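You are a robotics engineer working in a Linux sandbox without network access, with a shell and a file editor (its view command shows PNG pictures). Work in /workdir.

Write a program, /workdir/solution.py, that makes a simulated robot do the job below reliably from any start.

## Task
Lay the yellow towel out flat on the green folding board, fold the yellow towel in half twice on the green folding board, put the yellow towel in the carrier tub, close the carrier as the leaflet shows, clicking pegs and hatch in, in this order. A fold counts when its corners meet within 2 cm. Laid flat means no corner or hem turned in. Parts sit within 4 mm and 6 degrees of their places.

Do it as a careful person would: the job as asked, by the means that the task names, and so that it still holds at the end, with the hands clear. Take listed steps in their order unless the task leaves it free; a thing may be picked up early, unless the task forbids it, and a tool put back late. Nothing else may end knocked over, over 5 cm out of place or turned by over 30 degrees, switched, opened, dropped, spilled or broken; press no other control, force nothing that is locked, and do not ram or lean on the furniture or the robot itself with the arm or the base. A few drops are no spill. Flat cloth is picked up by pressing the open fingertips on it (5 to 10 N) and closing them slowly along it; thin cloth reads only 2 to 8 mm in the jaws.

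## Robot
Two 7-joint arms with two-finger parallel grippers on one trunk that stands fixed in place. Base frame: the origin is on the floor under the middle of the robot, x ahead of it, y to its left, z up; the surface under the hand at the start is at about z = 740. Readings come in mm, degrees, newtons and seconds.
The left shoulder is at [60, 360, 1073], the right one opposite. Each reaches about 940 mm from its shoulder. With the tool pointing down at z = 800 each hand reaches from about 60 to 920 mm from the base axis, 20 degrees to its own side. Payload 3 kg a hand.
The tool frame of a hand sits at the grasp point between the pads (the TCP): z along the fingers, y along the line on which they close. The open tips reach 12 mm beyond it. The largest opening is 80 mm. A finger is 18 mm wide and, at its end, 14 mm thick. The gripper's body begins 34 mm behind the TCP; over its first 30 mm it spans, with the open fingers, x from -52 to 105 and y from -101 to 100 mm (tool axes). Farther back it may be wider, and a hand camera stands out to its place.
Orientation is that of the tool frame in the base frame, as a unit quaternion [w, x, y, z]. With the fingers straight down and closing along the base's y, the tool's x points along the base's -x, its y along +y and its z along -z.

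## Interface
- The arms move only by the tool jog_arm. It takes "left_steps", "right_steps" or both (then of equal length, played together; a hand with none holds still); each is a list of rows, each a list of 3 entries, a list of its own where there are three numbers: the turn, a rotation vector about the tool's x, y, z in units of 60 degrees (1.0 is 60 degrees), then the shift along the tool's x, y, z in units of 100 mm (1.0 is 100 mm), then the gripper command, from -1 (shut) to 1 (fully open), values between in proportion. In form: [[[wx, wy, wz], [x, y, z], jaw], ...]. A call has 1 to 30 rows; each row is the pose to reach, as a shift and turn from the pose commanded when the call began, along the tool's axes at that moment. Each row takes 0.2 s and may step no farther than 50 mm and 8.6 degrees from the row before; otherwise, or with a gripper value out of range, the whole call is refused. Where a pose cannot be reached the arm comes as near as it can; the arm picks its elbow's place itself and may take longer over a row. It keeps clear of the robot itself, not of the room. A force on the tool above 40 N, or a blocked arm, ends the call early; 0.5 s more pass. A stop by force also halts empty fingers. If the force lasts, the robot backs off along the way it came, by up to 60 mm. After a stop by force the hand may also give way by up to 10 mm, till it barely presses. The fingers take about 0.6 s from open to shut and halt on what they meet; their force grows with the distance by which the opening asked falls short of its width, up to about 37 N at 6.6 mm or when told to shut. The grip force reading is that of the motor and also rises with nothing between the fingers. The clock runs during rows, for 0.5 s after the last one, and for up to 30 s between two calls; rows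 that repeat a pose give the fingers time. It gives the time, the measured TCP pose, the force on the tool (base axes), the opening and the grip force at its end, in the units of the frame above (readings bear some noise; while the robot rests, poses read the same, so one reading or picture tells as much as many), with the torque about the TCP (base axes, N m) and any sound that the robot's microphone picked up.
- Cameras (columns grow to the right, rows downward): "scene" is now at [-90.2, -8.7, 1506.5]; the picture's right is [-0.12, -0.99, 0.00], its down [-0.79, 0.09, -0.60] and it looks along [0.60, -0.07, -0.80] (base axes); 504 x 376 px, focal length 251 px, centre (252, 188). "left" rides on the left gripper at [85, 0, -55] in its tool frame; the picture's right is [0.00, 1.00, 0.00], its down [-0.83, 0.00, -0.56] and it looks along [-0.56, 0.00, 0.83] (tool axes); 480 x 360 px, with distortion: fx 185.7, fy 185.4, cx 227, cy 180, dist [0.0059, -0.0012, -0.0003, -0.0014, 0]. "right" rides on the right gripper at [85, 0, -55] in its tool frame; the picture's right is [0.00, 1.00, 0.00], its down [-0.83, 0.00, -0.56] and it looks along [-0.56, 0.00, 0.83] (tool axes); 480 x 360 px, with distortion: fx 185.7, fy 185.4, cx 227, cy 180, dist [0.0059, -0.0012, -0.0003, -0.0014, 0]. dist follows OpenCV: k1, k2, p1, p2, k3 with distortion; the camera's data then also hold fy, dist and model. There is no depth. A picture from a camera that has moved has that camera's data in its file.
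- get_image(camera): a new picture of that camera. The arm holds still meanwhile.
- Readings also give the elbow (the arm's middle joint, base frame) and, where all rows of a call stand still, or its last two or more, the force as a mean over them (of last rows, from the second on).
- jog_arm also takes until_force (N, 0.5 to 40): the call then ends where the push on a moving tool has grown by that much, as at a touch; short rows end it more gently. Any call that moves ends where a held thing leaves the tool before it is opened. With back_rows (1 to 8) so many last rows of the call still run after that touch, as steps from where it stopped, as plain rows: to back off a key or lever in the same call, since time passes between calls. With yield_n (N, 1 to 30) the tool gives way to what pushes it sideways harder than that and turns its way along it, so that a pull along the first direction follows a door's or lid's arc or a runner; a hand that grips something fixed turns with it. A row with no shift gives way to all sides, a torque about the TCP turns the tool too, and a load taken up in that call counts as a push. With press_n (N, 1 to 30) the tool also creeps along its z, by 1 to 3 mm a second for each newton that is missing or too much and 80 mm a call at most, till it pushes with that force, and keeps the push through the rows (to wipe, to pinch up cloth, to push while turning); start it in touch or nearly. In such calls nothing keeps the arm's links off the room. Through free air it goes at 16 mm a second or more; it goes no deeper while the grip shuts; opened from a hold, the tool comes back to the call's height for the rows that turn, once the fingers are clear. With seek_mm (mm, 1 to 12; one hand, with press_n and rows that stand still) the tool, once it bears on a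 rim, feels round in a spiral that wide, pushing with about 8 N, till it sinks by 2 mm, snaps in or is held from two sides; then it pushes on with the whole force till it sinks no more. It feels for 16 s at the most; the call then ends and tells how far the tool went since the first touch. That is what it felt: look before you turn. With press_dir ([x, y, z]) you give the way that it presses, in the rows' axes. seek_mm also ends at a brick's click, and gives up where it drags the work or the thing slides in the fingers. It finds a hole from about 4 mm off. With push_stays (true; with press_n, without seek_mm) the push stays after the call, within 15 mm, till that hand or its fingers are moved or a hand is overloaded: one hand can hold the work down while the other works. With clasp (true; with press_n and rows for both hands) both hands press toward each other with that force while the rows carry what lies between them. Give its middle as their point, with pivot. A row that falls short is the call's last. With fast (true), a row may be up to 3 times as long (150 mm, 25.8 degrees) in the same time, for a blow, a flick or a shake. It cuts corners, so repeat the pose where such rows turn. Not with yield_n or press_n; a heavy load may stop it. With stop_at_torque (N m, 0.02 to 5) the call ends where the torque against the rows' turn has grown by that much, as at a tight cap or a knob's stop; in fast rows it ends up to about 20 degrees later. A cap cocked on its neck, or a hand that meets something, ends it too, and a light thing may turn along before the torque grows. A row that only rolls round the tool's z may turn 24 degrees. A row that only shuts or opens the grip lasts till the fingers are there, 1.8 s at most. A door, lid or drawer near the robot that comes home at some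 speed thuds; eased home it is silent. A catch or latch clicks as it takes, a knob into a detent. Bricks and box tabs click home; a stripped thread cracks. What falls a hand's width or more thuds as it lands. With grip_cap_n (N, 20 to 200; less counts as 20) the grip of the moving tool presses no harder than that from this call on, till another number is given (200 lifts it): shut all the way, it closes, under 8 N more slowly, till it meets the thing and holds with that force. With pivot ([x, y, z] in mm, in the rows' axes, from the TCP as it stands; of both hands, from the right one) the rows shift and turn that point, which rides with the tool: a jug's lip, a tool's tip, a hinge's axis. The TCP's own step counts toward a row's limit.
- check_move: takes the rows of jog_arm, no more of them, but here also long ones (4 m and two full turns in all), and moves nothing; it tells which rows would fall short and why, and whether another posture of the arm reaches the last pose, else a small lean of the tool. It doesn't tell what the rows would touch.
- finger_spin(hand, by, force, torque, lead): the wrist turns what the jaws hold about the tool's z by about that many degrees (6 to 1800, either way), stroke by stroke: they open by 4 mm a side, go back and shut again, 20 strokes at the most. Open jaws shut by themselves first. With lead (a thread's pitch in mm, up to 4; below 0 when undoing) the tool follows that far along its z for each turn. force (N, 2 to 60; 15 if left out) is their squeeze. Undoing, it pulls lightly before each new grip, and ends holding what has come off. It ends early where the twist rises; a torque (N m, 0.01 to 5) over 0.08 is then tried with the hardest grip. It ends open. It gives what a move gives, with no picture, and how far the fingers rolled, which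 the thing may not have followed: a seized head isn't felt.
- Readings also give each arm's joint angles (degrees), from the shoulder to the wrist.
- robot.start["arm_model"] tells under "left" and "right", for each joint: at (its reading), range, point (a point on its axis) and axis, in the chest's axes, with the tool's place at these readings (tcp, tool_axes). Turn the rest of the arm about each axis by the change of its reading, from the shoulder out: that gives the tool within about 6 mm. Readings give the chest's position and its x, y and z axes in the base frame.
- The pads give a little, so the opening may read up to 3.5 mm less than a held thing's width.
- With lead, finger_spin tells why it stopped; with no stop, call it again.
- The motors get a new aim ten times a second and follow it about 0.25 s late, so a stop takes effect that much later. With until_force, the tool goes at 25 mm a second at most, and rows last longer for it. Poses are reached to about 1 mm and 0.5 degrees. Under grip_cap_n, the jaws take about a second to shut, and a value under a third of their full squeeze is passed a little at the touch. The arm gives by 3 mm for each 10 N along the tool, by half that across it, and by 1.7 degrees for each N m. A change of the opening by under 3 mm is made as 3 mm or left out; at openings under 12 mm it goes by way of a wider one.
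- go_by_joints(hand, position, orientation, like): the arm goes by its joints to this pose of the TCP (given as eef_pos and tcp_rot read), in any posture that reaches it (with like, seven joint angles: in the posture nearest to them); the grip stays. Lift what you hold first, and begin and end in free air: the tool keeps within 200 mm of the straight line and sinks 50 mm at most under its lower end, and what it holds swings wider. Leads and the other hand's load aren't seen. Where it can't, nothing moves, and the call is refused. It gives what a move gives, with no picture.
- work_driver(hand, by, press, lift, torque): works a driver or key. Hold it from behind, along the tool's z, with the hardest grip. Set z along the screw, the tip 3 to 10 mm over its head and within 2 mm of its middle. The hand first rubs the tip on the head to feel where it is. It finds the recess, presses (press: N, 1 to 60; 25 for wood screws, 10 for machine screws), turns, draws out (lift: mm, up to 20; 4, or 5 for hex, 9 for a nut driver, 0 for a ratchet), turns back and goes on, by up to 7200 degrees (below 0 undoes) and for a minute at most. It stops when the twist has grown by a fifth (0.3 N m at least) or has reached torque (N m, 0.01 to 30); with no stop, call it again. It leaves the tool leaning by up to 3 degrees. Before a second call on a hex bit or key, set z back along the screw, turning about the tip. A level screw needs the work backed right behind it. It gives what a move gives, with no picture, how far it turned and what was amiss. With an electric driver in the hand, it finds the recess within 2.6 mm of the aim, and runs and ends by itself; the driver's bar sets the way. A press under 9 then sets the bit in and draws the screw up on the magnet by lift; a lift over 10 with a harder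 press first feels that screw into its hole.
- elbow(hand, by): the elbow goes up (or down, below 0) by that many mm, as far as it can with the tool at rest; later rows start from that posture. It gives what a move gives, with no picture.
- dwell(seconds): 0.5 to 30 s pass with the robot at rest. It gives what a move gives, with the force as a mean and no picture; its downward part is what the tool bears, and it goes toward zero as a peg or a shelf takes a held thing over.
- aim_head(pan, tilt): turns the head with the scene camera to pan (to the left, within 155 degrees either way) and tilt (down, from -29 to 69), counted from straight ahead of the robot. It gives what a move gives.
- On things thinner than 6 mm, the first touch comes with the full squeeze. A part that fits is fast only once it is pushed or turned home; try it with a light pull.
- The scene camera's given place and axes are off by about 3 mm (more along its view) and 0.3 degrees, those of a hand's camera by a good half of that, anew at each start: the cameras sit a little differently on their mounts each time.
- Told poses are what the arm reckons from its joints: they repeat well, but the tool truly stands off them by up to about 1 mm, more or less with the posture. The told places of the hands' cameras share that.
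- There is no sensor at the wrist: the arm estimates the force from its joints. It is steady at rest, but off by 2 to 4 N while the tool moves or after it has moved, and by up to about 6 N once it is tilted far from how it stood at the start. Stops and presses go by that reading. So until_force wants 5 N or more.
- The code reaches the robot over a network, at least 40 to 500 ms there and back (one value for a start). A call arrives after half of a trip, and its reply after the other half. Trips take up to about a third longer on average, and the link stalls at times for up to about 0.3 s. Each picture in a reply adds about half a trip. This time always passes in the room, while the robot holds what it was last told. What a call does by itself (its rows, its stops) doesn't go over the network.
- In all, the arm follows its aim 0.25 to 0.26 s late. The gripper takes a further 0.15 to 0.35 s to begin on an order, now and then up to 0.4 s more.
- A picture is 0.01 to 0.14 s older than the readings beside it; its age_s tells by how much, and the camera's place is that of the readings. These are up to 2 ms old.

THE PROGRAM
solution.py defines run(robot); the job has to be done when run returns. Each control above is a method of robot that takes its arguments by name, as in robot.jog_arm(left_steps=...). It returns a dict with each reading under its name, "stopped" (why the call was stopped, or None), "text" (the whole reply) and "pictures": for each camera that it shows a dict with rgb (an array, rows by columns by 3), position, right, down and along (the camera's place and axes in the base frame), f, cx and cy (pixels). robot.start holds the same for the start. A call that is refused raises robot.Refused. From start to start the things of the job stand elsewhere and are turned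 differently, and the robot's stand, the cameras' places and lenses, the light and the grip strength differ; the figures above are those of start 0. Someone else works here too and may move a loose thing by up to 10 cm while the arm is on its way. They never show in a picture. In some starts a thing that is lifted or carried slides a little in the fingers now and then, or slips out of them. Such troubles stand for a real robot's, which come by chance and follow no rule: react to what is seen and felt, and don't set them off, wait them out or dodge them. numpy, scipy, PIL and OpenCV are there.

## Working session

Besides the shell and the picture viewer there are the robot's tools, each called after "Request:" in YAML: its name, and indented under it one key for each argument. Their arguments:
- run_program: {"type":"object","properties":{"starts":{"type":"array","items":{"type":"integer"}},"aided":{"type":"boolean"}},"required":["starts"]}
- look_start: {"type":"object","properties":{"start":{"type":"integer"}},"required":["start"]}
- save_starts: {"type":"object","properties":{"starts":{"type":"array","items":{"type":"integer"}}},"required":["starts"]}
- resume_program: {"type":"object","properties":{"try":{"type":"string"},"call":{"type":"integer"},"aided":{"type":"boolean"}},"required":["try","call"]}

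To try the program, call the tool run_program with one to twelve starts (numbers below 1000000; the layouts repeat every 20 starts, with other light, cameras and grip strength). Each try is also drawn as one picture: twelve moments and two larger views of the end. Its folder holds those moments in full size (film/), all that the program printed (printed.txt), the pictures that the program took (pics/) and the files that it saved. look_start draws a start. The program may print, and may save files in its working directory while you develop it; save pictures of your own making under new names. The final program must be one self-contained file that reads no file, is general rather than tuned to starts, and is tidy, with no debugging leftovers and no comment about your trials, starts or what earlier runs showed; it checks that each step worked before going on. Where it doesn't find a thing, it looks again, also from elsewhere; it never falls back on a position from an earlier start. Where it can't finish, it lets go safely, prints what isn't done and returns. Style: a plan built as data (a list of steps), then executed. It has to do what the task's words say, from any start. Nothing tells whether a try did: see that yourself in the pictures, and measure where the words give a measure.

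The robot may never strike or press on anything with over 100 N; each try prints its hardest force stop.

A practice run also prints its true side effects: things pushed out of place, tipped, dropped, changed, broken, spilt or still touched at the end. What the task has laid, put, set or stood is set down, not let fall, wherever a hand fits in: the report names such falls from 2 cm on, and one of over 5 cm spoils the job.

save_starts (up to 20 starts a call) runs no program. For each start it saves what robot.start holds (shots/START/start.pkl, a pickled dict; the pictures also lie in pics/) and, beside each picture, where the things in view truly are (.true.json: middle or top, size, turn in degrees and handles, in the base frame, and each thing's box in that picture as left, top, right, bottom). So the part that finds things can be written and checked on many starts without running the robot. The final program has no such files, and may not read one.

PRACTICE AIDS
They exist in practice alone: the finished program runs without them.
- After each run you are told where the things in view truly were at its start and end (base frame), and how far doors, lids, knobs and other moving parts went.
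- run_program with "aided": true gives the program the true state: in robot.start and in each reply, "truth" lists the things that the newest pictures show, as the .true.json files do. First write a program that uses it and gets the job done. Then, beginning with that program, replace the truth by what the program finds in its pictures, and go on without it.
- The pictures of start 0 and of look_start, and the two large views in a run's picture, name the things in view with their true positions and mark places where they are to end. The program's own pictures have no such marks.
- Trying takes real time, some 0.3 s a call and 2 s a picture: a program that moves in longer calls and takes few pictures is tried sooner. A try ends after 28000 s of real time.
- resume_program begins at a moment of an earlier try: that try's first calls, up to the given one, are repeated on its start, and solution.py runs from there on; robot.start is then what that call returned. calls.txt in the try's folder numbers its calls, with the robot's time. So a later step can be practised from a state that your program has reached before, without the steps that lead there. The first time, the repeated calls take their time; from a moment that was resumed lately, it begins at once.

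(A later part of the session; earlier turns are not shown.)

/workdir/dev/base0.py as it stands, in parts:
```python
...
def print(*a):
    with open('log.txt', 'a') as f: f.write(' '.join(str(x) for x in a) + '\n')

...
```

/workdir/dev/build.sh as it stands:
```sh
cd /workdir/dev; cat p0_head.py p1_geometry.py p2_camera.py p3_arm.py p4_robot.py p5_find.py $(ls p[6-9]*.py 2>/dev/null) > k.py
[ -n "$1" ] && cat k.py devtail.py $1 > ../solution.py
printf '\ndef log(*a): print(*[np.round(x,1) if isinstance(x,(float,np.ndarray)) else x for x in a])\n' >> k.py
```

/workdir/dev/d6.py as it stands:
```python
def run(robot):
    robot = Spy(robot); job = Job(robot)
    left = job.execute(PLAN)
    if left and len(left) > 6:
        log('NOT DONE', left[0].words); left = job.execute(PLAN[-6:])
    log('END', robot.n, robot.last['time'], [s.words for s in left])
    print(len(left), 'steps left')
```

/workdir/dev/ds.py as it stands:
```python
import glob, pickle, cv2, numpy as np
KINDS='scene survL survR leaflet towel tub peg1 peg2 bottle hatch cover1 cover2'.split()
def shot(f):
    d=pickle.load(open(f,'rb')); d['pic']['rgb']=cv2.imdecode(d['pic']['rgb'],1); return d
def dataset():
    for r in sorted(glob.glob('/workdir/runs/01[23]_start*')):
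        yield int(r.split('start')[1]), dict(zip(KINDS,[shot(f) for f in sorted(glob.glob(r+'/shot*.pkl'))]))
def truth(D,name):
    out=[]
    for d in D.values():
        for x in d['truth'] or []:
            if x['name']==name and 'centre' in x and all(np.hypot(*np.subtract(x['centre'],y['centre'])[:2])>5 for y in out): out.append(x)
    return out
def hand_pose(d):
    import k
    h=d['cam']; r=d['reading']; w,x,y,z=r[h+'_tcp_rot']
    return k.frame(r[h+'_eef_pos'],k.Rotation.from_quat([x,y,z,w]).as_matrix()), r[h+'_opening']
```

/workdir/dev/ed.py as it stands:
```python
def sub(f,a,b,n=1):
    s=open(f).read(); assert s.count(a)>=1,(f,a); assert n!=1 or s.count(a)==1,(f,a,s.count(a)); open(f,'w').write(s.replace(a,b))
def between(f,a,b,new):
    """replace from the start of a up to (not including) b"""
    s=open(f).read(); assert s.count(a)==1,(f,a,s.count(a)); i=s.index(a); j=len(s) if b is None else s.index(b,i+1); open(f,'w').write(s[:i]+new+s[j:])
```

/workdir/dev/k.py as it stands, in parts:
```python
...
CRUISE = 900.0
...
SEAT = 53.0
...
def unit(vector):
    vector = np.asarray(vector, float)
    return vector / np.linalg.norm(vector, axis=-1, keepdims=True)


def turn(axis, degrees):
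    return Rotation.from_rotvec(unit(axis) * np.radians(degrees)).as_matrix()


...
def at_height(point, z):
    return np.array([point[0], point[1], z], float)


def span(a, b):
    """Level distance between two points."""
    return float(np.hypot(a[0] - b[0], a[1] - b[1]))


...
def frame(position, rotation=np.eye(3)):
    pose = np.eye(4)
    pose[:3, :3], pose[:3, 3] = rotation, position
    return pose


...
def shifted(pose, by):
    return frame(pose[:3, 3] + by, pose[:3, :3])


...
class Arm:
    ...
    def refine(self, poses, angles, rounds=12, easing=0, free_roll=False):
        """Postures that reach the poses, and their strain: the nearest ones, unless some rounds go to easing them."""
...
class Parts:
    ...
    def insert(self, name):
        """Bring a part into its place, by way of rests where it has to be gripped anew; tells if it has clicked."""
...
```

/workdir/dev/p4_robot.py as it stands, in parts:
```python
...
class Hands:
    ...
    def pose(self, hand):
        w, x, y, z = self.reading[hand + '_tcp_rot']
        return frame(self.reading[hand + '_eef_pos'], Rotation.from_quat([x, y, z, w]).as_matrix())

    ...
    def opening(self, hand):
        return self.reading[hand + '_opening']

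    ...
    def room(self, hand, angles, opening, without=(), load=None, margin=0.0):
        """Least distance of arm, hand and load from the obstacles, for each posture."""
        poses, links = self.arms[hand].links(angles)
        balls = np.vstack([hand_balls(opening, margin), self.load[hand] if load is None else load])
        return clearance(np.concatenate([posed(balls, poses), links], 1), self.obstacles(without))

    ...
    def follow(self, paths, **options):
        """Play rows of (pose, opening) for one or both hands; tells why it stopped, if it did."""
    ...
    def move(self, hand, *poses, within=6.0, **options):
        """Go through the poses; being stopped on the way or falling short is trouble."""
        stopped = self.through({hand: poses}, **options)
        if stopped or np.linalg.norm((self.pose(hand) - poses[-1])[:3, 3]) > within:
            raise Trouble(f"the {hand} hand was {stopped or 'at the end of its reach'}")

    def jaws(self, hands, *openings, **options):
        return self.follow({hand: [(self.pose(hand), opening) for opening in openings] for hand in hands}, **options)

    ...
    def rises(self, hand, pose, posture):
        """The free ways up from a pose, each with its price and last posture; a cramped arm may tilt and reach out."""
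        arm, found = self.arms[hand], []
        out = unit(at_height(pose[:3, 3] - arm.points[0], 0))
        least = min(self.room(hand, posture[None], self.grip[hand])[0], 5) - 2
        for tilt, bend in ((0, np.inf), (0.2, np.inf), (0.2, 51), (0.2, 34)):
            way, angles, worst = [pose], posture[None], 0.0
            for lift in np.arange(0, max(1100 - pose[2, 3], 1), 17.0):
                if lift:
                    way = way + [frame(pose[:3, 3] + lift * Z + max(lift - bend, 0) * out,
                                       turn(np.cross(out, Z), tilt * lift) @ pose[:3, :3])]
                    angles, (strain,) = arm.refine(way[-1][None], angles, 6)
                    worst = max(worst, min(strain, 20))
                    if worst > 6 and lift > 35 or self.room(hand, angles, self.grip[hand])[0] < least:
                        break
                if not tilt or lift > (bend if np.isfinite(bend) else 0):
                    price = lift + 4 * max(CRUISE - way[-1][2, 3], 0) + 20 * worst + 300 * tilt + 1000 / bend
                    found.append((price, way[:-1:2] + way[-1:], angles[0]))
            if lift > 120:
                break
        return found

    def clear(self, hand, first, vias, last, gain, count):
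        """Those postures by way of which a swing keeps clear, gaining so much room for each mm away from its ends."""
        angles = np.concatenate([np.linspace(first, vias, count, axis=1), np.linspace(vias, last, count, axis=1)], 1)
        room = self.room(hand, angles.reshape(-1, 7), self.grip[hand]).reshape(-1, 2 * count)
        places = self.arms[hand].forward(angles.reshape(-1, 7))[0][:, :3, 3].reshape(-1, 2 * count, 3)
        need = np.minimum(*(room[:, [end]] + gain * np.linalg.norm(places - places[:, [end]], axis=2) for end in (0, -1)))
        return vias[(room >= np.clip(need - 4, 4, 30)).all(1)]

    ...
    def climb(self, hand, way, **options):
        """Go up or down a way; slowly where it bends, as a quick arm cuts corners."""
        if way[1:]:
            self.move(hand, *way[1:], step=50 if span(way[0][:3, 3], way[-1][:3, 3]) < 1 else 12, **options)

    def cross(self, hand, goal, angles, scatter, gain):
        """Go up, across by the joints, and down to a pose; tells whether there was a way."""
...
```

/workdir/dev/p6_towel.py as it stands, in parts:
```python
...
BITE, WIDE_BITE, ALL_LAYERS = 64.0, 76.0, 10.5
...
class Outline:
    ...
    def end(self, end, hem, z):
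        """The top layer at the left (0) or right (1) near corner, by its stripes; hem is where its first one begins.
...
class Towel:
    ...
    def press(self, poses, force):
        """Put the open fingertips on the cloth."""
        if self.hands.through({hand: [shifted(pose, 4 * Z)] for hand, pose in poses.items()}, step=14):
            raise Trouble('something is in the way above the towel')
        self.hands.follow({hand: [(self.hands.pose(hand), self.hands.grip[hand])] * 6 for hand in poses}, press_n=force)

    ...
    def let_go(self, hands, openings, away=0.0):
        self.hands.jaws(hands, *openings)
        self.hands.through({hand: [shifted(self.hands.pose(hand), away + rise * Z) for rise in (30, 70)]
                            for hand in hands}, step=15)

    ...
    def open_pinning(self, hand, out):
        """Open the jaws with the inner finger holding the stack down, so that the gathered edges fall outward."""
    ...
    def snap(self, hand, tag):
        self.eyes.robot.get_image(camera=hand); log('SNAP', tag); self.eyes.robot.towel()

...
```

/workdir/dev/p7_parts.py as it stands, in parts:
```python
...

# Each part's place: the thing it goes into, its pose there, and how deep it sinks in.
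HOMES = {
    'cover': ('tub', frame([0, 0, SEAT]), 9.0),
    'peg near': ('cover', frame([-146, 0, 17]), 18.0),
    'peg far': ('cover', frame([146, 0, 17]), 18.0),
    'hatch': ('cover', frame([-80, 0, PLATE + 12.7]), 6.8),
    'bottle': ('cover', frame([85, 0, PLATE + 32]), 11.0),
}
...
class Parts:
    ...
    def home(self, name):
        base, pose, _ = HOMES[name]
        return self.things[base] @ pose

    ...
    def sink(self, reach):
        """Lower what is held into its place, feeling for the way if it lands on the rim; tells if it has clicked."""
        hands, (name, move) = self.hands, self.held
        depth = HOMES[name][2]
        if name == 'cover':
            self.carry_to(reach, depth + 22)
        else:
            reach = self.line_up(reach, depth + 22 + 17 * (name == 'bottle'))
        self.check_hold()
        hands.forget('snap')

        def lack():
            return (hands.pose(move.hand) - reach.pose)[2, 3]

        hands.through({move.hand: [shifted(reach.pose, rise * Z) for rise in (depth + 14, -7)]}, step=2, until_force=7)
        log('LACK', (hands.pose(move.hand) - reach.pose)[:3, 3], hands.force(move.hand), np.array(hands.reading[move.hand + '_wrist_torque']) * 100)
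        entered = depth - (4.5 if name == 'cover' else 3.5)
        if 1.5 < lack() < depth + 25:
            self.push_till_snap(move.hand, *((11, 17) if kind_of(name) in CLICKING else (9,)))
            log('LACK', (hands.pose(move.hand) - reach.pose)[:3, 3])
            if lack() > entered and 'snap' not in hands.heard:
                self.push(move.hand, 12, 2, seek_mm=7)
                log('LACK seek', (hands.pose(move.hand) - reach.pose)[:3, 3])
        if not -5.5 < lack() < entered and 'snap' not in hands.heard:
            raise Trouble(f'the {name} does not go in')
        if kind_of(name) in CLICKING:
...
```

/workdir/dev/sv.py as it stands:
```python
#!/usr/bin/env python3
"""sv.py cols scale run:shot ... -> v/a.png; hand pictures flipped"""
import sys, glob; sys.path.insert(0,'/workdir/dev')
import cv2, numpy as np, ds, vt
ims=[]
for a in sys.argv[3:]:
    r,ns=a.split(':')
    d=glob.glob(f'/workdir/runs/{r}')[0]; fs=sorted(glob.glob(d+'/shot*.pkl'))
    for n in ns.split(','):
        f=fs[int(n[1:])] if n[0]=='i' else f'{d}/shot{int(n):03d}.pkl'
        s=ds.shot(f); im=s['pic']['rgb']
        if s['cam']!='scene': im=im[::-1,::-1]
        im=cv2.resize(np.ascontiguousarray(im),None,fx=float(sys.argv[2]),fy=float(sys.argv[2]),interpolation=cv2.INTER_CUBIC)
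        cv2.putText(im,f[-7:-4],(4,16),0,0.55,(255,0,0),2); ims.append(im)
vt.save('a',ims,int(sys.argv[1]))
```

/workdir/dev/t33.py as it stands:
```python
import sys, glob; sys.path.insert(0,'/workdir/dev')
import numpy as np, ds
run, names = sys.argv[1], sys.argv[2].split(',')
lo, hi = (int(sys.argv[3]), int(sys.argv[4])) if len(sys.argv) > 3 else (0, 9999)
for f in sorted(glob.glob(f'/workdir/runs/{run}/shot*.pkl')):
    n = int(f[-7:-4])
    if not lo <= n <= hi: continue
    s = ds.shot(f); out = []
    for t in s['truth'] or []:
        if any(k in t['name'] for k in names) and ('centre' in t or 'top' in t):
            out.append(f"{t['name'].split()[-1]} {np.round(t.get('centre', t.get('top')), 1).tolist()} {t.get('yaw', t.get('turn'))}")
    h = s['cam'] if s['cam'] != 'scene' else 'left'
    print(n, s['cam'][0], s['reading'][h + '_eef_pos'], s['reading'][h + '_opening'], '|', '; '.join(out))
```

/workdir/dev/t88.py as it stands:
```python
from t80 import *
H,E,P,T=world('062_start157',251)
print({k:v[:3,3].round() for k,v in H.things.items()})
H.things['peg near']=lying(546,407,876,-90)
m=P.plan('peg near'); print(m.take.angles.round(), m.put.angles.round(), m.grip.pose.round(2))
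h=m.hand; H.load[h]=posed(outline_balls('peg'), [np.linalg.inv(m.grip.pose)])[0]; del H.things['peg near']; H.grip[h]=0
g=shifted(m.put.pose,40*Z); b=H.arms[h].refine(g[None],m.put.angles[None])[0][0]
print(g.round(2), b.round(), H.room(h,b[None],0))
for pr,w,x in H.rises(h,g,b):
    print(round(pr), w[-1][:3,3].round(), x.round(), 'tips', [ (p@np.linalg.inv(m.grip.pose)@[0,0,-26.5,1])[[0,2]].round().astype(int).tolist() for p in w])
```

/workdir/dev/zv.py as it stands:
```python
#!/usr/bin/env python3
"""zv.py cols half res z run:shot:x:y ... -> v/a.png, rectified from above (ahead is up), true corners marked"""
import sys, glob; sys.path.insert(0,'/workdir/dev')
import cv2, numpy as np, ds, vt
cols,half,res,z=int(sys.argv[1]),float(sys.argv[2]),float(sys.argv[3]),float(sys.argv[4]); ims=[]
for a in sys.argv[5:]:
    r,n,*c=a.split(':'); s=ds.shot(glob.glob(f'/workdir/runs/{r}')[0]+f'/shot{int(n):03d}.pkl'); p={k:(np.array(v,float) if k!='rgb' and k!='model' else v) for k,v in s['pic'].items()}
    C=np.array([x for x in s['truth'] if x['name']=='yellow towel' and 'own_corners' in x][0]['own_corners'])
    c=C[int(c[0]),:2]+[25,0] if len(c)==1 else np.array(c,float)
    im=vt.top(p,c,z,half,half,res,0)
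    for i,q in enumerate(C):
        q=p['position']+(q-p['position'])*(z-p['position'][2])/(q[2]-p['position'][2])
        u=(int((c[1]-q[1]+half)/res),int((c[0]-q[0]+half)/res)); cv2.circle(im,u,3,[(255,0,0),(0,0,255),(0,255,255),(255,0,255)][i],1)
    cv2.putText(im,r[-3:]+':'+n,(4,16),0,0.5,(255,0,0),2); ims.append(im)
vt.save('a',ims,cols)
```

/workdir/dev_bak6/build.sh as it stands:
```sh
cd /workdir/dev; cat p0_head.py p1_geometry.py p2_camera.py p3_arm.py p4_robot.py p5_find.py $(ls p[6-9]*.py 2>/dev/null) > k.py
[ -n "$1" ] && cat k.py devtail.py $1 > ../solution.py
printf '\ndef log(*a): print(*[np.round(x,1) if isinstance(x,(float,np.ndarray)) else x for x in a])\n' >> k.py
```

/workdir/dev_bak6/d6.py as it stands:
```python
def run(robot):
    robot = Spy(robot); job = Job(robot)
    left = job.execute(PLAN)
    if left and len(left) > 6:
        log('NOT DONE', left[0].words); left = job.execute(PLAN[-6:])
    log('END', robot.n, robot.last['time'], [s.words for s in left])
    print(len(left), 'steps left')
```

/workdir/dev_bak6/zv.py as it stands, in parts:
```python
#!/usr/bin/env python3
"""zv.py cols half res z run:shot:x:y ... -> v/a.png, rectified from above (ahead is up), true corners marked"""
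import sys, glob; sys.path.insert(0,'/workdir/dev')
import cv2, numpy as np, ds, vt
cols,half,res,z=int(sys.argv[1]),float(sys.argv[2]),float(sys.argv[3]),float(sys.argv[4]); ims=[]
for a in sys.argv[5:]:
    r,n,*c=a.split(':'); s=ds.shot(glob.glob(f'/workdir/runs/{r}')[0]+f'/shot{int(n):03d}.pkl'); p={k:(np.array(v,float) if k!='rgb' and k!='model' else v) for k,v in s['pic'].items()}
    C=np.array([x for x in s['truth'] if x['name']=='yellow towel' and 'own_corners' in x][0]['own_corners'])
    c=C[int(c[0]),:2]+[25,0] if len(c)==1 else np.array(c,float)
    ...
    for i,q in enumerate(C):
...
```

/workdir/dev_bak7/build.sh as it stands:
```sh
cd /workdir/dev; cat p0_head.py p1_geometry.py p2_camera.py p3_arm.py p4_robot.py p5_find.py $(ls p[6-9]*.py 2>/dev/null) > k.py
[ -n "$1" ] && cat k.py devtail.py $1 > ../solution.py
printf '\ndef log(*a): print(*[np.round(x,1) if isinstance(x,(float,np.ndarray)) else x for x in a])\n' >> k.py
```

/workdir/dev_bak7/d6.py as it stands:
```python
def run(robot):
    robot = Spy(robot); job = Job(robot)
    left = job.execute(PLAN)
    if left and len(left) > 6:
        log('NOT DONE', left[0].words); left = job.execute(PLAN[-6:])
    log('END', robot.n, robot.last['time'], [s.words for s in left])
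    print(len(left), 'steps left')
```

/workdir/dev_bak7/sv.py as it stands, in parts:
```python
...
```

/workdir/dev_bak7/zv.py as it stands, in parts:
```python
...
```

```bash
cd /workdir; python3 dev/sv.py 3 1 062_start140:360,366,369; cd dev; python3 t33.py 062_start140 'hatch' 350 375 | cut -c1-200; python3 - <<'EOF'
import sys; sys.path.insert(0,'/workdir/dev')
import ds
s=ds.shot('/workdir/runs/062_start140/shot366.pkl')
print([t for t in s['truth'] if 'hatch' in t['name']])
EOF
cat p2_camera.py | sed -n '1,400p'
```

```text
360 l [485.1, 327.3, 1002.7] 79.9 | hatch [435.0, 202.0, 768.0] 71.0
362 s [160.4, 960.0, 1079.4] 79.9 | hatch [435.0, 202.0, 768.0] 71.0
366 l [445.2, 169.2, 846.5] 79.9 | hatch [435.0, 202.0, 768.0] 71.0
369 l [548.8, 230.7, 1046.1] 79.9 | hatch [435.0, 202.0, 768.0] 71.0
373 r [549.0, -229.5, 1045.9] 79.9 | hatch [435.0, 202.0, 768.0] 71.0
[{'name': 'feeding hatch', 'centre': [435.0, 202.0, 768.0], 'size': [56.0, 56.0, 28.0], 'yaw': 71.0, 'tilt': 101, 'foot_top_z': [728.0, 808.0]}]
# ---------------------------------------------------------------- pictures

class Picture:
    """One picture with its camera, white-balanced, and with the hand's own parts masked."""

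    def __init__(self, raw, white=None, hand=None, opening=OPEN):
        self.position = np.array(raw['position'], float)
        self.axes = unit([raw['right'], raw['down'], raw['along']])
        self.lens = np.array([[raw['f'], 0, raw['cx']], [0, raw.get('fy', raw['f']), raw['cy']], [0, 0, 1]], float)
        self.distortion = np.array(raw.get('dist', np.zeros(5)), float)
        self.hand, self.opening = hand, opening
        self.rgb = np.asarray(raw['rgb'], np.float32) + 4
        self.seen = np.ones(self.rgb.shape[:2], bool)
        self.white = self.table_tint() if white is None else white
        self.rgb /= self.white.astype(np.float32)
        self.light = self.rgb.mean(2)
        soft = np.log(cv2.GaussianBlur(self.rgb, (0, 0), 0.7))
        self.chroma = np.dstack([soft[..., 0] - soft[..., 1], soft[..., 2] - soft[..., 1]])

    def project(self, points):
        local = (np.asarray(points, float) - self.position) @ self.axes.T
        x, y = np.moveaxis(np.clip(local[..., :2] / np.maximum(local[..., 2:], 1), -3, 3), -1, 0)
        k1, k2, p1, p2, _ = self.distortion
        square = x * x + y * y
        radial = 1 + square * (k1 + square * k2)
        bent = np.stack([x * radial + 2 * p1 * x * y + p2 * (square + 2 * x * x),
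                         y * radial + 2 * p2 * x * y + p1 * (square + 2 * y * y)], -1)
        return bent * np.diag(self.lens)[:2] + self.lens[:2, 2]

    def rays(self, pixels):
        flat = cv2.undistortPoints(np.asarray(pixels, float).reshape(-1, 1, 2), self.lens, self.distortion)[:, 0]
        return flat @ self.axes[:2] + self.axes[2]

    def on_level(self, pixels, z):
        rays = self.rays(pixels)
        return self.position + rays * (z - self.position[2]) / np.minimum(rays[:, 2:], -1e-3)

    def sample(self, layer, points):
        """A layer's values at a two-dimensional array of points; NaN where they are not seen."""
        pixels = self.project(points).astype(np.float32)
        return cv2.remap(np.where(self.seen, layer, np.nan).astype(np.float32), pixels[..., 0], pixels[..., 1],
                         cv2.INTER_LINEAR, borderValue=np.nan)

    def table_tint(self):
        """The colour cast, from the grey table."""
        spots = lattice(np.arange(300, 860, 8), np.arange(-560, 560, 8), [TABLE])[None]
        colours = np.stack([self.sample(self.rgb[..., band], spots)[0] for band in range(3)], 1)
        colours = colours[(colours.min(1) > 50) & (colours.max(1) < 256)]
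        tints, tint = np.log(colours / colours[:, 1:2]), np.zeros(3)
        for radius in (0.45, 0.25, 0.12, 0.07):
            near = tints[np.linalg.norm(tints - tint, axis=1) < radius]
            tint = np.median(near, 0) if len(near) else tint
        return np.exp(tint)

    def colour(self, name):
        """How fully each pixel has one of the things' colours: 0 for grey and other hues, about 1 for it."""
        sample = np.array(COLOURS[name])
        along = self.chroma @ sample / (sample @ sample)
        across = np.abs(self.chroma @ [-sample[1], sample[0]]) / (sample @ sample)
        return np.where(across < 0.1 + 0.28 * along, along, 0).clip(0, None)

    def mix(self, *weights):
        return self.rgb @ np.array(weights, np.float32)

    def cover_up(self, points, grow):
        """The pixels within the outline of some points."""
        mask = np.zeros(self.seen.shape, np.uint8)
        local = (points - self.position) @ self.axes.T
        points = points[np.abs(local[:, :2]).max(1) < 3 * local[:, 2]]
        if len(points):
            cv2.fillConvexPoly(mask, cv2.convexHull(self.project(points).round().astype(np.int32)), 1)
        return cv2.dilate(mask, np.ones((2 * grow + 1,) * 2, np.uint8)) > 0

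    def mask_hand(self):
        half = self.opening / 2
        parts = [lattice([-15, 15], [-102, 102], [-34, -50])]
        for side in (-1, 1):
            parts.append(lattice([-9, 9], side * (half + np.array([0, 14])), [-6, TIP]))
            parts.append(np.vstack([lattice([-10, 10], side * (half + np.array([6, 15])), [-3]),
                                    lattice([-12, 12], side * (half + np.array([8, 27])), [-24, -34])]))
        for part in parts:
            self.seen &= ~self.cover_up(carry(self.hand, part), 3)

    def place_by_pads(self):
        """Where in the tool frame the camera sits, by the two black finger pads; None if they are unclear."""
        system, target = np.zeros((3, 3)), np.zeros(3)
        for side in (-1, 1):
            pad = np.array(PAD_MIDDLE) * [1, side, 1] + [0, side * self.opening / 2, 0]
            u, v = self.project(carry(self.hand, pad)).round().astype(int)
            patch = self.light[v - 36:v + 37, u - 30:u + 31]
            black = np.median(patch[30:43, 24:37])
            _, labels = cv2.connectedComponents((patch < black + 22).astype(np.uint8))
            blob = cv2.morphologyEx((labels == labels[36, 30]).astype(np.uint8), cv2.MORPH_CLOSE, np.ones((7, 7)))
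            rim = cv2.dilate(blob, np.ones((7, 7))) > cv2.dilate(blob, np.ones((5, 5)))
            if not 900 < blob.sum() < 1500 or np.percentile(patch[rim], 10) < black + 32:
                return None
            around = cv2.blur(patch * rim, (13, 13)) / np.maximum(cv2.blur(rim.astype(np.float32), (13, 13)), 1e-3)
            weight = np.clip((around - patch) / np.maximum(around - black, 1), 0, 1) * cv2.dilate(blob, np.ones((5, 5)))
            moments = cv2.moments(np.maximum(weight, cv2.erode(blob, np.ones((5, 5)))).astype(np.float32))
            middle = [u - 30 + moments['m10'] / moments['m00'], v - 36 + moments['m01'] / moments['m00']]
            ray = unit(self.rays(middle)[0] @ self.hand[:3, :3])
            system += np.eye(3) - np.outer(ray, ray)
            target += pad - ray * (ray @ pad)
        return np.linalg.solve(system, target)

    def patches(self, mask, z, lengths, widths):
        """Patches of a mask laid on a level, within ranges of size, as frames with x along them; largest first."""
        count, labels = cv2.connectedComponents((mask & self.seen).astype(np.uint8))
        found = []
        for label in 1 + np.flatnonzero(np.bincount(labels.ravel(), minlength=count)[1:] >= 4):
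            points = self.on_level(np.argwhere(labels == label)[:, ::-1], z)
            (x, y), (length, width), yaw = cv2.minAreaRect(points[:, :2].astype(np.float32))
            if length < width:
                length, width, yaw = width, length, yaw + 90
            pixel = np.linalg.norm([x, y, z] - self.position) / self.lens[0, 0]
            if (lengths[0] < length + pixel < lengths[1] and widths[0] < width + pixel < widths[1]
                    and 230 < x < 1100 and abs(y) < 750):
                found.append((len(points) * pixel ** 2, level(x, y, z, wrap(yaw, 180))))
        return [pose for _, pose in sorted(found, key=lambda patch: -patch[0])]


def rectangle(half_x, half_y, z, pitch, middle=(0, 0), corner=0.0, outward=1):
    """Points along a rectangle's sides, each with its normal: rows of x, y, z, nx, ny, nz."""
    rows = []
    for normal, depth, half in ((X, half_x, half_y), (-X, half_x, half_y), (Y, half_y, half_x), (-Y, half_y, half_x)):
        count = max(int(2 * (half - corner) / pitch), 1)
        for along in ((np.arange(count) + 0.5) / count * 2 - 1) * max(half - corner, 0):
            rows.append([*(normal * depth + np.cross(Z, normal) * along + [*middle, z]), *(outward * normal)])
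    return np.array(rows)


def circle(x, radius, z, count, outward=1):
    normals = np.array([toward(angle) for angle in np.arange(count) * 360 / count])
    return np.hstack([normals * radius + [x, 0, z], outward * normals])


def fit_edges(picture, layer, edges, pose, reaches, free=(0, 1, 5), wall=0.0):
    """Move a pose till the model's edges lie where the layer falls most steeply along their normals.

    free picks from the shifts along and the turns about the base's axes. Where a wall of that height faces
    the camera, its foot counts as the edge. Gives the pose and the share of the edges in view that agree.
    """
    agree = 0.0
    for reach in reaches:
        points, normals = carry(pose, edges[:, :3]), edges[:, 3:] @ pose[:3, :3].T
        points -= np.outer(((points - picture.position) * normals).sum(1) < 0, wall * pose[:3, 2])
        sight = points - picture.position
        pixel = max(np.median(sight @ picture.axes[2]), 40) / picture.lens[0, 0]
        steps = np.arange(-reach - pixel, reach + 1.2 * pixel, pixel / 3)
        profiles = picture.sample(layer, points[:, None] + steps[None, :, None] * normals[:, None])
        used = np.isfinite(profiles).all(1)
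        if used.sum() < max(8, len(edges) / 10):
            return pose, 0.0
        points, normals, sight = points[used], normals[used], sight[used]
        fall = profiles[used, :-4] - profiles[used, 4:]
        strength = fall.max(1)
        near = np.abs(np.arange(fall.shape[1]) - fall.argmax(1)[:, None]) <= 6
        peak = np.clip(fall - strength[:, None] / 2, 0, None) * near + 1e-9
        offsets = peak @ steps[2:-2] / peak.sum(1)
        weights = np.clip(strength / max(np.percentile(strength, 70), 1e-6), 0.02, 1)
        lean = normals - np.outer((normals * sight).sum(1) / (sight @ pose[:3, 2]), pose[:3, 2])
        effect = np.hstack([lean, np.cross(points - pose[:3, 3], lean) / 100])[:, list(free)]
        change, miss = np.zeros(len(free)), offsets
        for width in np.geomspace(reach, 0.6 * pixel, 6):
            trust = weights / (1 + (miss / width) ** 2) ** 2
            change = np.linalg.solve(effect.T * trust @ effect + 0.02 * np.eye(len(free)), effect.T * trust @ offsets)
            miss = offsets - effect @ change
        twist = np.zeros(6)
        twist[list(free)] = change
        pose = frame(pose[:3, 3] + twist[:3], Rotation.from_rotvec(twist[3:] / 100).as_matrix() @ pose[:3, :3])
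        agree = float(np.mean((np.abs(miss) < max(pixel, 0.9)) & (weights > 0.25)))
    return pose, agree


def fit_shape(picture, mask, profile, place, guesses, steps):
    """Fit a turned body, given as (z, radius) along its axis, to a soft mask.

    place makes its pose from some numbers, which are tried from each guess. Gives the pose and the overlap.
    """
    ring = np.array([toward(angle) for angle in range(0, 360, 18)])
    rings = np.array([ring * radius + z * Z for z, radius in profile])
    pixels = np.vstack([picture.project(carry(place(guess), rings)).reshape(-1, 2) for guess in guesses])
    slack = 4 + 0.15 * np.ptp(pixels, axis=0).max()
    low, high = (pixels.min(0) - slack).astype(int), (pixels.max(0) + slack).astype(int)
    if (high - low).max() > 400:
        return place(guesses[0]), 0.0
    seen, observed = (cv2.warpAffine(layer.astype(np.float32), np.hstack([np.eye(2), -low[:, None]]), (high - low).tolist())
                      for layer in (picture.seen, mask * picture.seen))
    seen = seen > 0
    if not observed.any():
        return place(guesses[0]), 0.0
    zoom = int(np.clip(200 / (high - low).max(), 2, 6))

    def draw(numbers):
        outline = ((picture.project(carry(place(numbers), rings)) - low + 0.5) * zoom - 0.5) * 16
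        canvas = np.zeros(np.array(seen.shape) * zoom, np.uint8)
        for pair in zip(outline, outline[1:]):
            cv2.fillConvexPoly(canvas, cv2.convexHull(np.vstack(pair).astype(np.int32)), 255, shift=4)
        small = cv2.resize(canvas, seen.shape[::-1], interpolation=cv2.INTER_AREA).astype(np.float32)
        return cv2.GaussianBlur(small / 255, (0, 0), 1.0)

    def misfit(numbers):
        return float((np.abs(draw(numbers) - observed) ** 2)[seen].sum())

    def descend(numbers, scale, rounds):
        simplex = np.vstack([numbers, numbers + np.diag(steps) * scale])
        result = minimize(misfit, numbers, method='Nelder-Mead', options={'initial_simplex': simplex, 'maxfev': rounds})
        return result.fun, result.x

    starts = sorted((np.array(guess, float) for guess in guesses), key=misfit)[:3]
    _, best = min((descend(start, 1, 40) for start in starts), key=lambda result: result[0])
    _, best = descend(best, 0.3, 90)
    drawn = draw(best)
    shown = (drawn * seen).sum() / max(drawn.sum(), 1)
    near = seen & (cv2.dilate(drawn, np.ones((2 * int(slack / 2) + 1,) * 2)) > 0.3)
    overlap = np.minimum(drawn, observed)[near].sum() / max(np.maximum(drawn, observed)[near].sum(), 1)
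    return place(best), float(overlap * shown ** 0.4)
```

View /workdir/v/a.png

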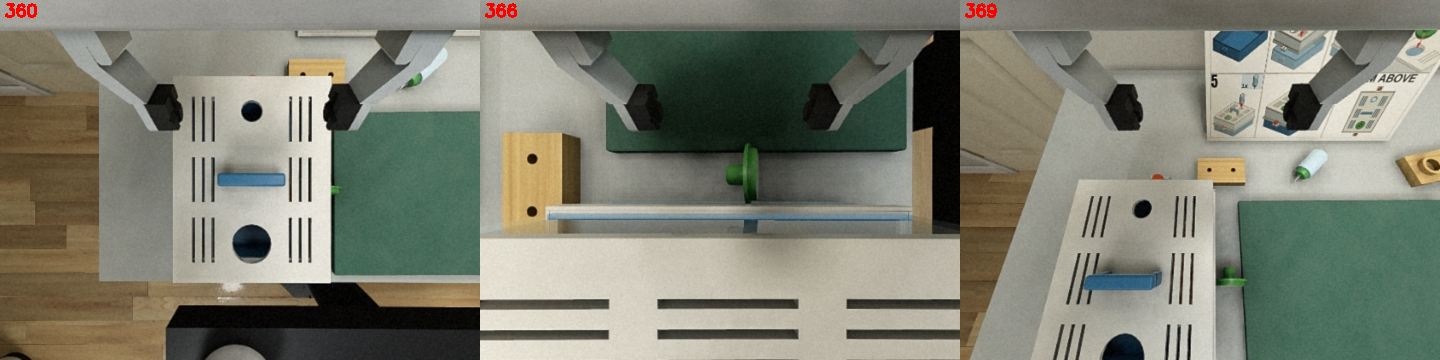

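```bash
cd /workdir; cat > /tmp/e.py <<'EOF'
from ed import *
between('p4_robot.py', "        for tilt, bend in ((0, np.inf)", "    def clear(self, hand", '''        for tilt, bend in ((0, np.inf), (0.2, np.inf), (0.12, 45)):
            way, angles, worst = [pose], posture[None], 0.0
            for lift in np.arange(0, max(1100 - pose[2, 3], 1), 17.0):
                drift = max(lift - bend, 0)
                if lift:
                    way = way + [frame(pose[:3, 3] + lift * Z + drift * out,
                                       turn(np.cross(out, Z), tilt * lift + 0.15 * drift) @ pose[:3, :3])]
                    angles, (strain,) = arm.refine(way[-1][None], angles, 6)
                    worst = max(worst, min(strain, 20))
                    if worst > 6 and lift > 35 or self.room(hand, angles, self.grip[hand])[0] < least:
                        break
                if not tilt or drift or lift and np.isinf(bend):
                    price = lift + 4 * max(CRUISE - way[-1][2, 3], 0) + 20 * worst + 60 * (tilt > 0) + 25 * (drift > 0)
                    found.append((price, way, angles[0]))
            if lift > 120:
                break
        return found

''')
sub('p4_robot.py', '''        if way[1:]:
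            self.move(hand, *way[1:], step=50 if span(way[0][:3, 3], way[-1][:3, 3]) < 1 else 12, **options)
''', '''        if span(way[0][:3, 3], way[-1][:3, 3]) > 1:
            self.move(hand, *way[1:], step=9, **options)
        elif way[1:]:
            self.move(hand, way[-1], step=34, **options)
''')
sub('p7_parts.py', "# Each part's place: the thing it goes into, its pose there, and how deep it sinks in.", "# Each part's place: the thing it goes into, its pose there, how deep it sinks in, and from what height on it has entered.")
sub('p7_parts.py', "frame([0, 0, SEAT]), 9.0)", "frame([0, 0, SEAT]), 9.0, 4.5)")
sub('p7_parts.py', "frame([-146, 0, 17]), 18.0)", "frame([-146, 0, 17]), 18.0, 14.5)")
sub('p7_parts.py', "frame([146, 0, 17]), 18.0)", "frame([146, 0, 17]), 18.0, 14.5)")
sub('p7_parts.py', "PLATE + 12.7]), 6.8)", "PLATE + 12.7]), 6.8, 3.3)")
sub('p7_parts.py', "PLATE + 32]), 11.0)", "PLATE + 32]), 11.0, 4.0)")
sub('p7_parts.py', "        base, pose, _ = HOMES[name]\n", "        base, pose, *_ = HOMES[name]\n")
sub('p7_parts.py', "        depth = HOMES[name][2]\n", "        *_, depth, entered = HOMES[name]\n")
sub('p7_parts.py', "        entered = depth - (4.5 if name == 'cover' else 3.5)\n", "")
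EOF
cd dev; PYTHONPATH=. python3 /tmp/e.py; sh build.sh d6.py; python3 t88.py | tail -22 | cut -c1-200; cd ..; for s in 146 133 124 152 157 149; do grep -B1 -E 'INTUB|SNAP' runs/062_start$s/log.txt | grep -E '^#' | cut -d' ' -f1 | tr '\n' ' '; grep -B4 INTUB runs/062_start$s/log.txt | grep picture;  done
```

```text
 [ 0.    0.    0.    1.  ]]
[[ 1.0000e+00 -0.0000e+00  5.0000e-02  2.9700e+02]
 [-0.0000e+00 -1.0000e+00 -0.0000e+00  3.2700e+02]
 [ 5.0000e-02  0.0000e+00 -1.0000e+00  8.5695e+02]
 [ 0.0000e+00  0.0000e+00  0.0000e+00  1.0000e+00]] [ -88.  -13.   84.  159. -144.  -23.  -36.] [8.]
172 [297. 327. 857.] [ -88.  -13.   84.  159. -144.  -23.  -36.] tips [[302, 824]]
189 [297. 327. 874.] [ -76.  -15.   73.  159. -146.  -27.  -34.] tips [[302, 824], [302, 840]]
142 [297. 327. 891.] [ -69.  -18.   66.  158. -146.  -31.  -34.] tips [[302, 824], [302, 840], [302, 858]]
243 [297. 327. 874.] [ -64.  -14.   60.  161. -146.  -23.  -35.] tips [[302, 824], [304, 841]]
193 [297. 327. 891.] [ -51.  -18.   45.  164. -142.  -24.  -41.] tips [[302, 824], [304, 841], [306, 858]]
205 [303. 326. 908.] [ -52.  -22.   46.  162. -141.  -29.  -41.] tips [[302, 824], [303, 841], [304, 858], [312, 875]]
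222 [320. 324. 925.] [ -48.  -25.   40.  162. -138.  -29.  -45.] tips [[302, 824], [303, 841], [304, 858], [312, 875], [331, 893]]
239 [337. 321. 942.] [ -44.  -27.   34.  162. -134.  -29.  -48.] tips [[302, 824], [303, 841], [304, 858], [312, 875], [331, 893], [351, 911]]
256 [353. 319. 959.] [ -40.  -28.   30.  162. -131.  -28.  -51.] tips [[302, 824], [303, 841], [304, 858], [312, 875], [331, 893], [351, 911], [370, 929]]
273 [370. 317. 976.] [ -36.  -29.   25.  162. -128.  -26.  -55.] tips [[302, 824], [303, 841], [304, 858], [312, 875], [331, 893], [351, 911], [370, 929], [389, 948]]
290 [387. 314. 993.] [ -32.  -30.   20.  162. -124.  -24.  -59.] tips [[302, 824], [303, 841], [304, 858], [312, 875], [331, 893], [351, 911], [370, 929], [389, 948], [408, 966]]
307 [ 404.  312. 1010.] [ -27.  -30.   14.  162. -120.  -22.  -64.] tips [[302, 824], [303, 841], [304, 858], [312, 875], [331, 893], [351, 911], [370, 929], [389, 948], [408, 966], [427, 985]]
324 [ 421.  310. 1027.] [ -19.  -31.    6.  162. -114.  -18.  -71.] tips [[302, 824], [303, 841], [304, 858], [312, 875], [331, 893], [351, 911], [370, 929], [389, 948], [408, 966], [427, 985], [446, 
360 [ 438.  307. 1044.] [  -2.  -31.   -9.  163. -107.  -10.  -81.] tips [[302, 824], [303, 841], [304, 858], [312, 875], [331, 893], [351, 911], [370, 929], [389, 948], [408, 966], [427, 985], [446, 
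377 [ 454.  305. 1061.] [  18.  -34.  -27.  161. -114.    0.  -77.] tips [[302, 824], [303, 841], [304, 858], [312, 875], [331, 893], [351, 911], [370, 929], [389, 948], [408, 966], [427, 985], [446, 
394 [ 471.  303. 1078.] [  29.  -36.  -34.  158. -123.    5.  -70.] tips [[302, 824], [303, 841], [304, 858], [312, 875], [331, 893], [351, 911], [370, 929], [389, 948], [408, 966], [427, 985], [446, 
411 [ 488.  300. 1095.] [  36.  -37.  -39.  156. -130.   10.  -64.] tips [[302, 824], [303, 841], [304, 858], [312, 875], [331, 893], [351, 911], [370, 929], [389, 948], [408, 966], [427, 985], [446, 
#177 #183 #188 #193 picture left
#158 #164 #169 #175 picture left
#171 #177 #182 #187 picture left
#189 #195 #200 #205 picture left
#182 #188 #193 #199 picture left
#143 #149 #154 #161 picture left
```

```bash
cd /workdir; python3 dev/zv.py 3 110 0.46 760 062_start146:193:560:230 062_start133:175:460:330 062_start124:187:560:280 062_start152:205:610:390 062_start157:199:460:335 062_start149:161:460:285
```

```text
(no output)
```

View /workdir/v/a.png

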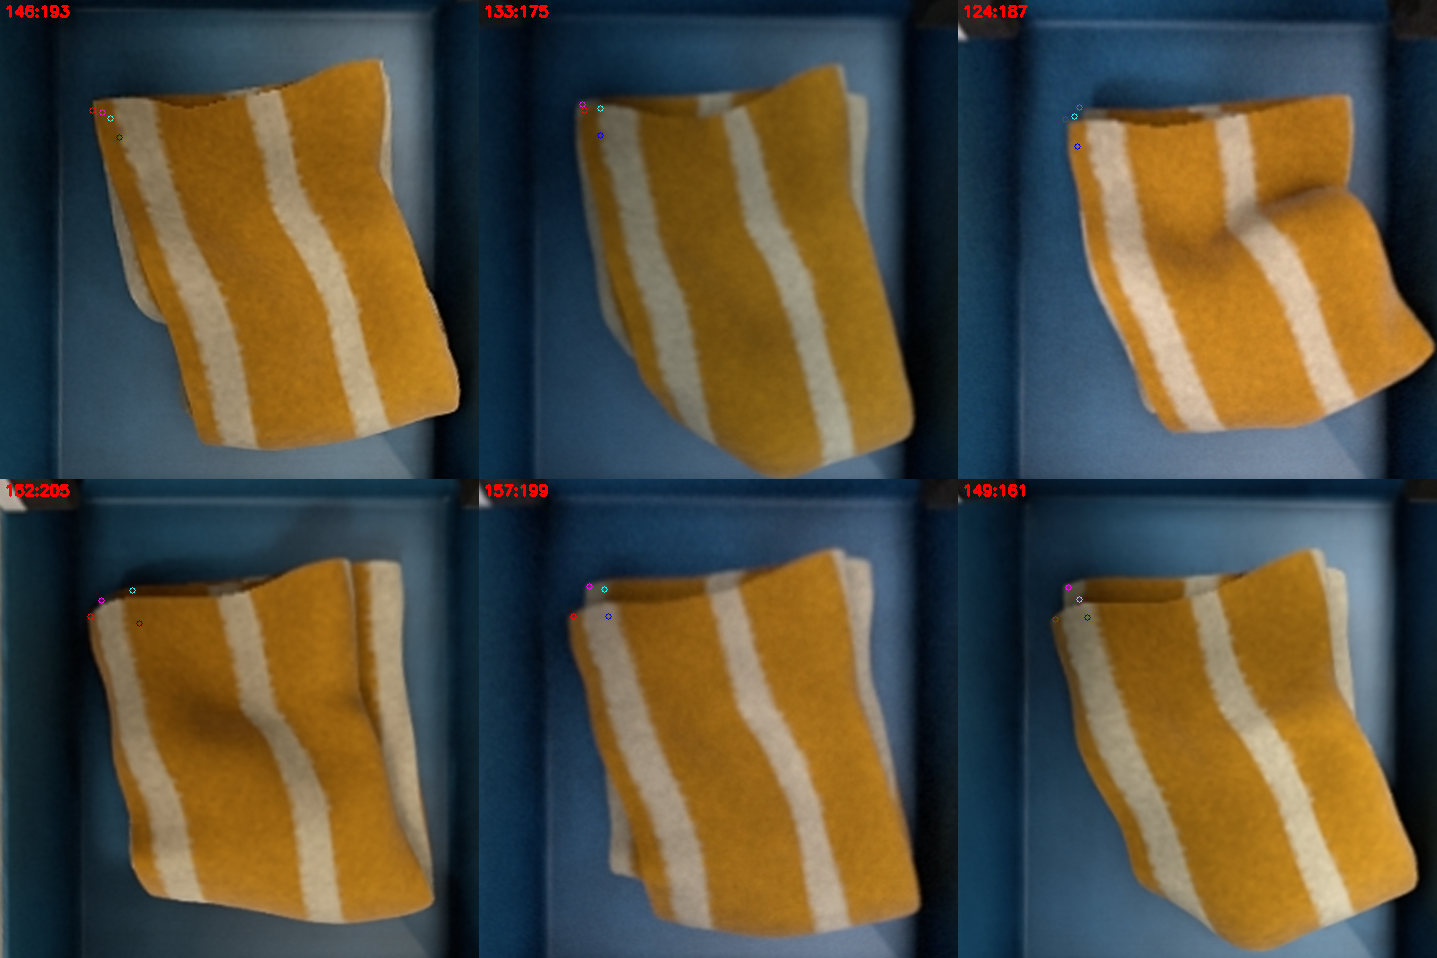

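```bash
cd /workdir/dev; sed -n '/def iron/,/def smooth/p' p6_towel.py; cat d13.py; cat > /tmp/e.py <<'EOF'
from ed import *
between('p6_towel.py', "        self.open_pinning(hand, unit(at_height(last - first, 0)))", "    def snap(self", '''        quarter = end[:3, :3] @ rotation.T
        self.spread(hand, -quarter @ inward, quarter @ shape.left)
        self.place = self.things['tub'][:3, 3]

    def spread(self, hand, out, left):
        """Open the jaws with the inner finger holding the stack down, then pat the gathered edges flat."""
        hands = self.hands
        hands.jaws([hand], *[0] * 6, press_n=5)
        pose, shut = hands.pose(hand), hands.opening(hand)
        openings = [*np.linspace(shut + 4, BITE, 11), BITE, BITE, BITE]
        hands.follow({hand: [(shifted(pose, out * (opening - shut) / 2), opening) for opening in openings]}, press_n=5)
        self.let_go([hand], [BITE])
        self.snap(hand, 'free')
        pat = shifted(pose, 14 * out + 22 * left)
        hands.move(hand, shifted(pat, 40 * Z), opening=24, hold=3)
        self.press({hand: pat}, 7)
        self.let_go([hand], [24])
        self.snap(hand, 'patted')

''')
EOF
PYTHONPATH=. python3 /tmp/e.py; sh build.sh d13.py
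```

```text
    def iron(self, shape, corner):
        """Stroke a corner outward just above the cloth, and press out the kink that the pinch has left."""
        out = shape.diagonals[corner]
        start, end = (at_height(shape.corners[corner] - inset * out, BOARD_TOP + LAYER + TIP + 2) for inset in (50, 15))
        hand, rotation = self.postures(HANDS, [start, end], np.cross(Z, out), 0)
        self.hands.through({hand: [frame(start, rotation)]}, step=10, until_force=6)
        self.hands.through({hand: [frame(end, rotation)]}, step=6)
        self.hands.jaws([hand], *[0] * 8, press_n=6)
        self.hands.through({hand: [shifted(self.hands.pose(hand), 45 * Z)]}, step=15, opening=12)

    def smooth(self, shape, short):
def run(robot):
    robot = Spy(robot); job = Job(robot)
    left = job.execute(PLAN[:9])
    log('END', robot.n, robot.last['time'], [s.words for s in left])
    print(len(left), 'steps left')
```

```bash
cd /workdir/dev; sh build.sh d6.py
```

```text
(no output)
```

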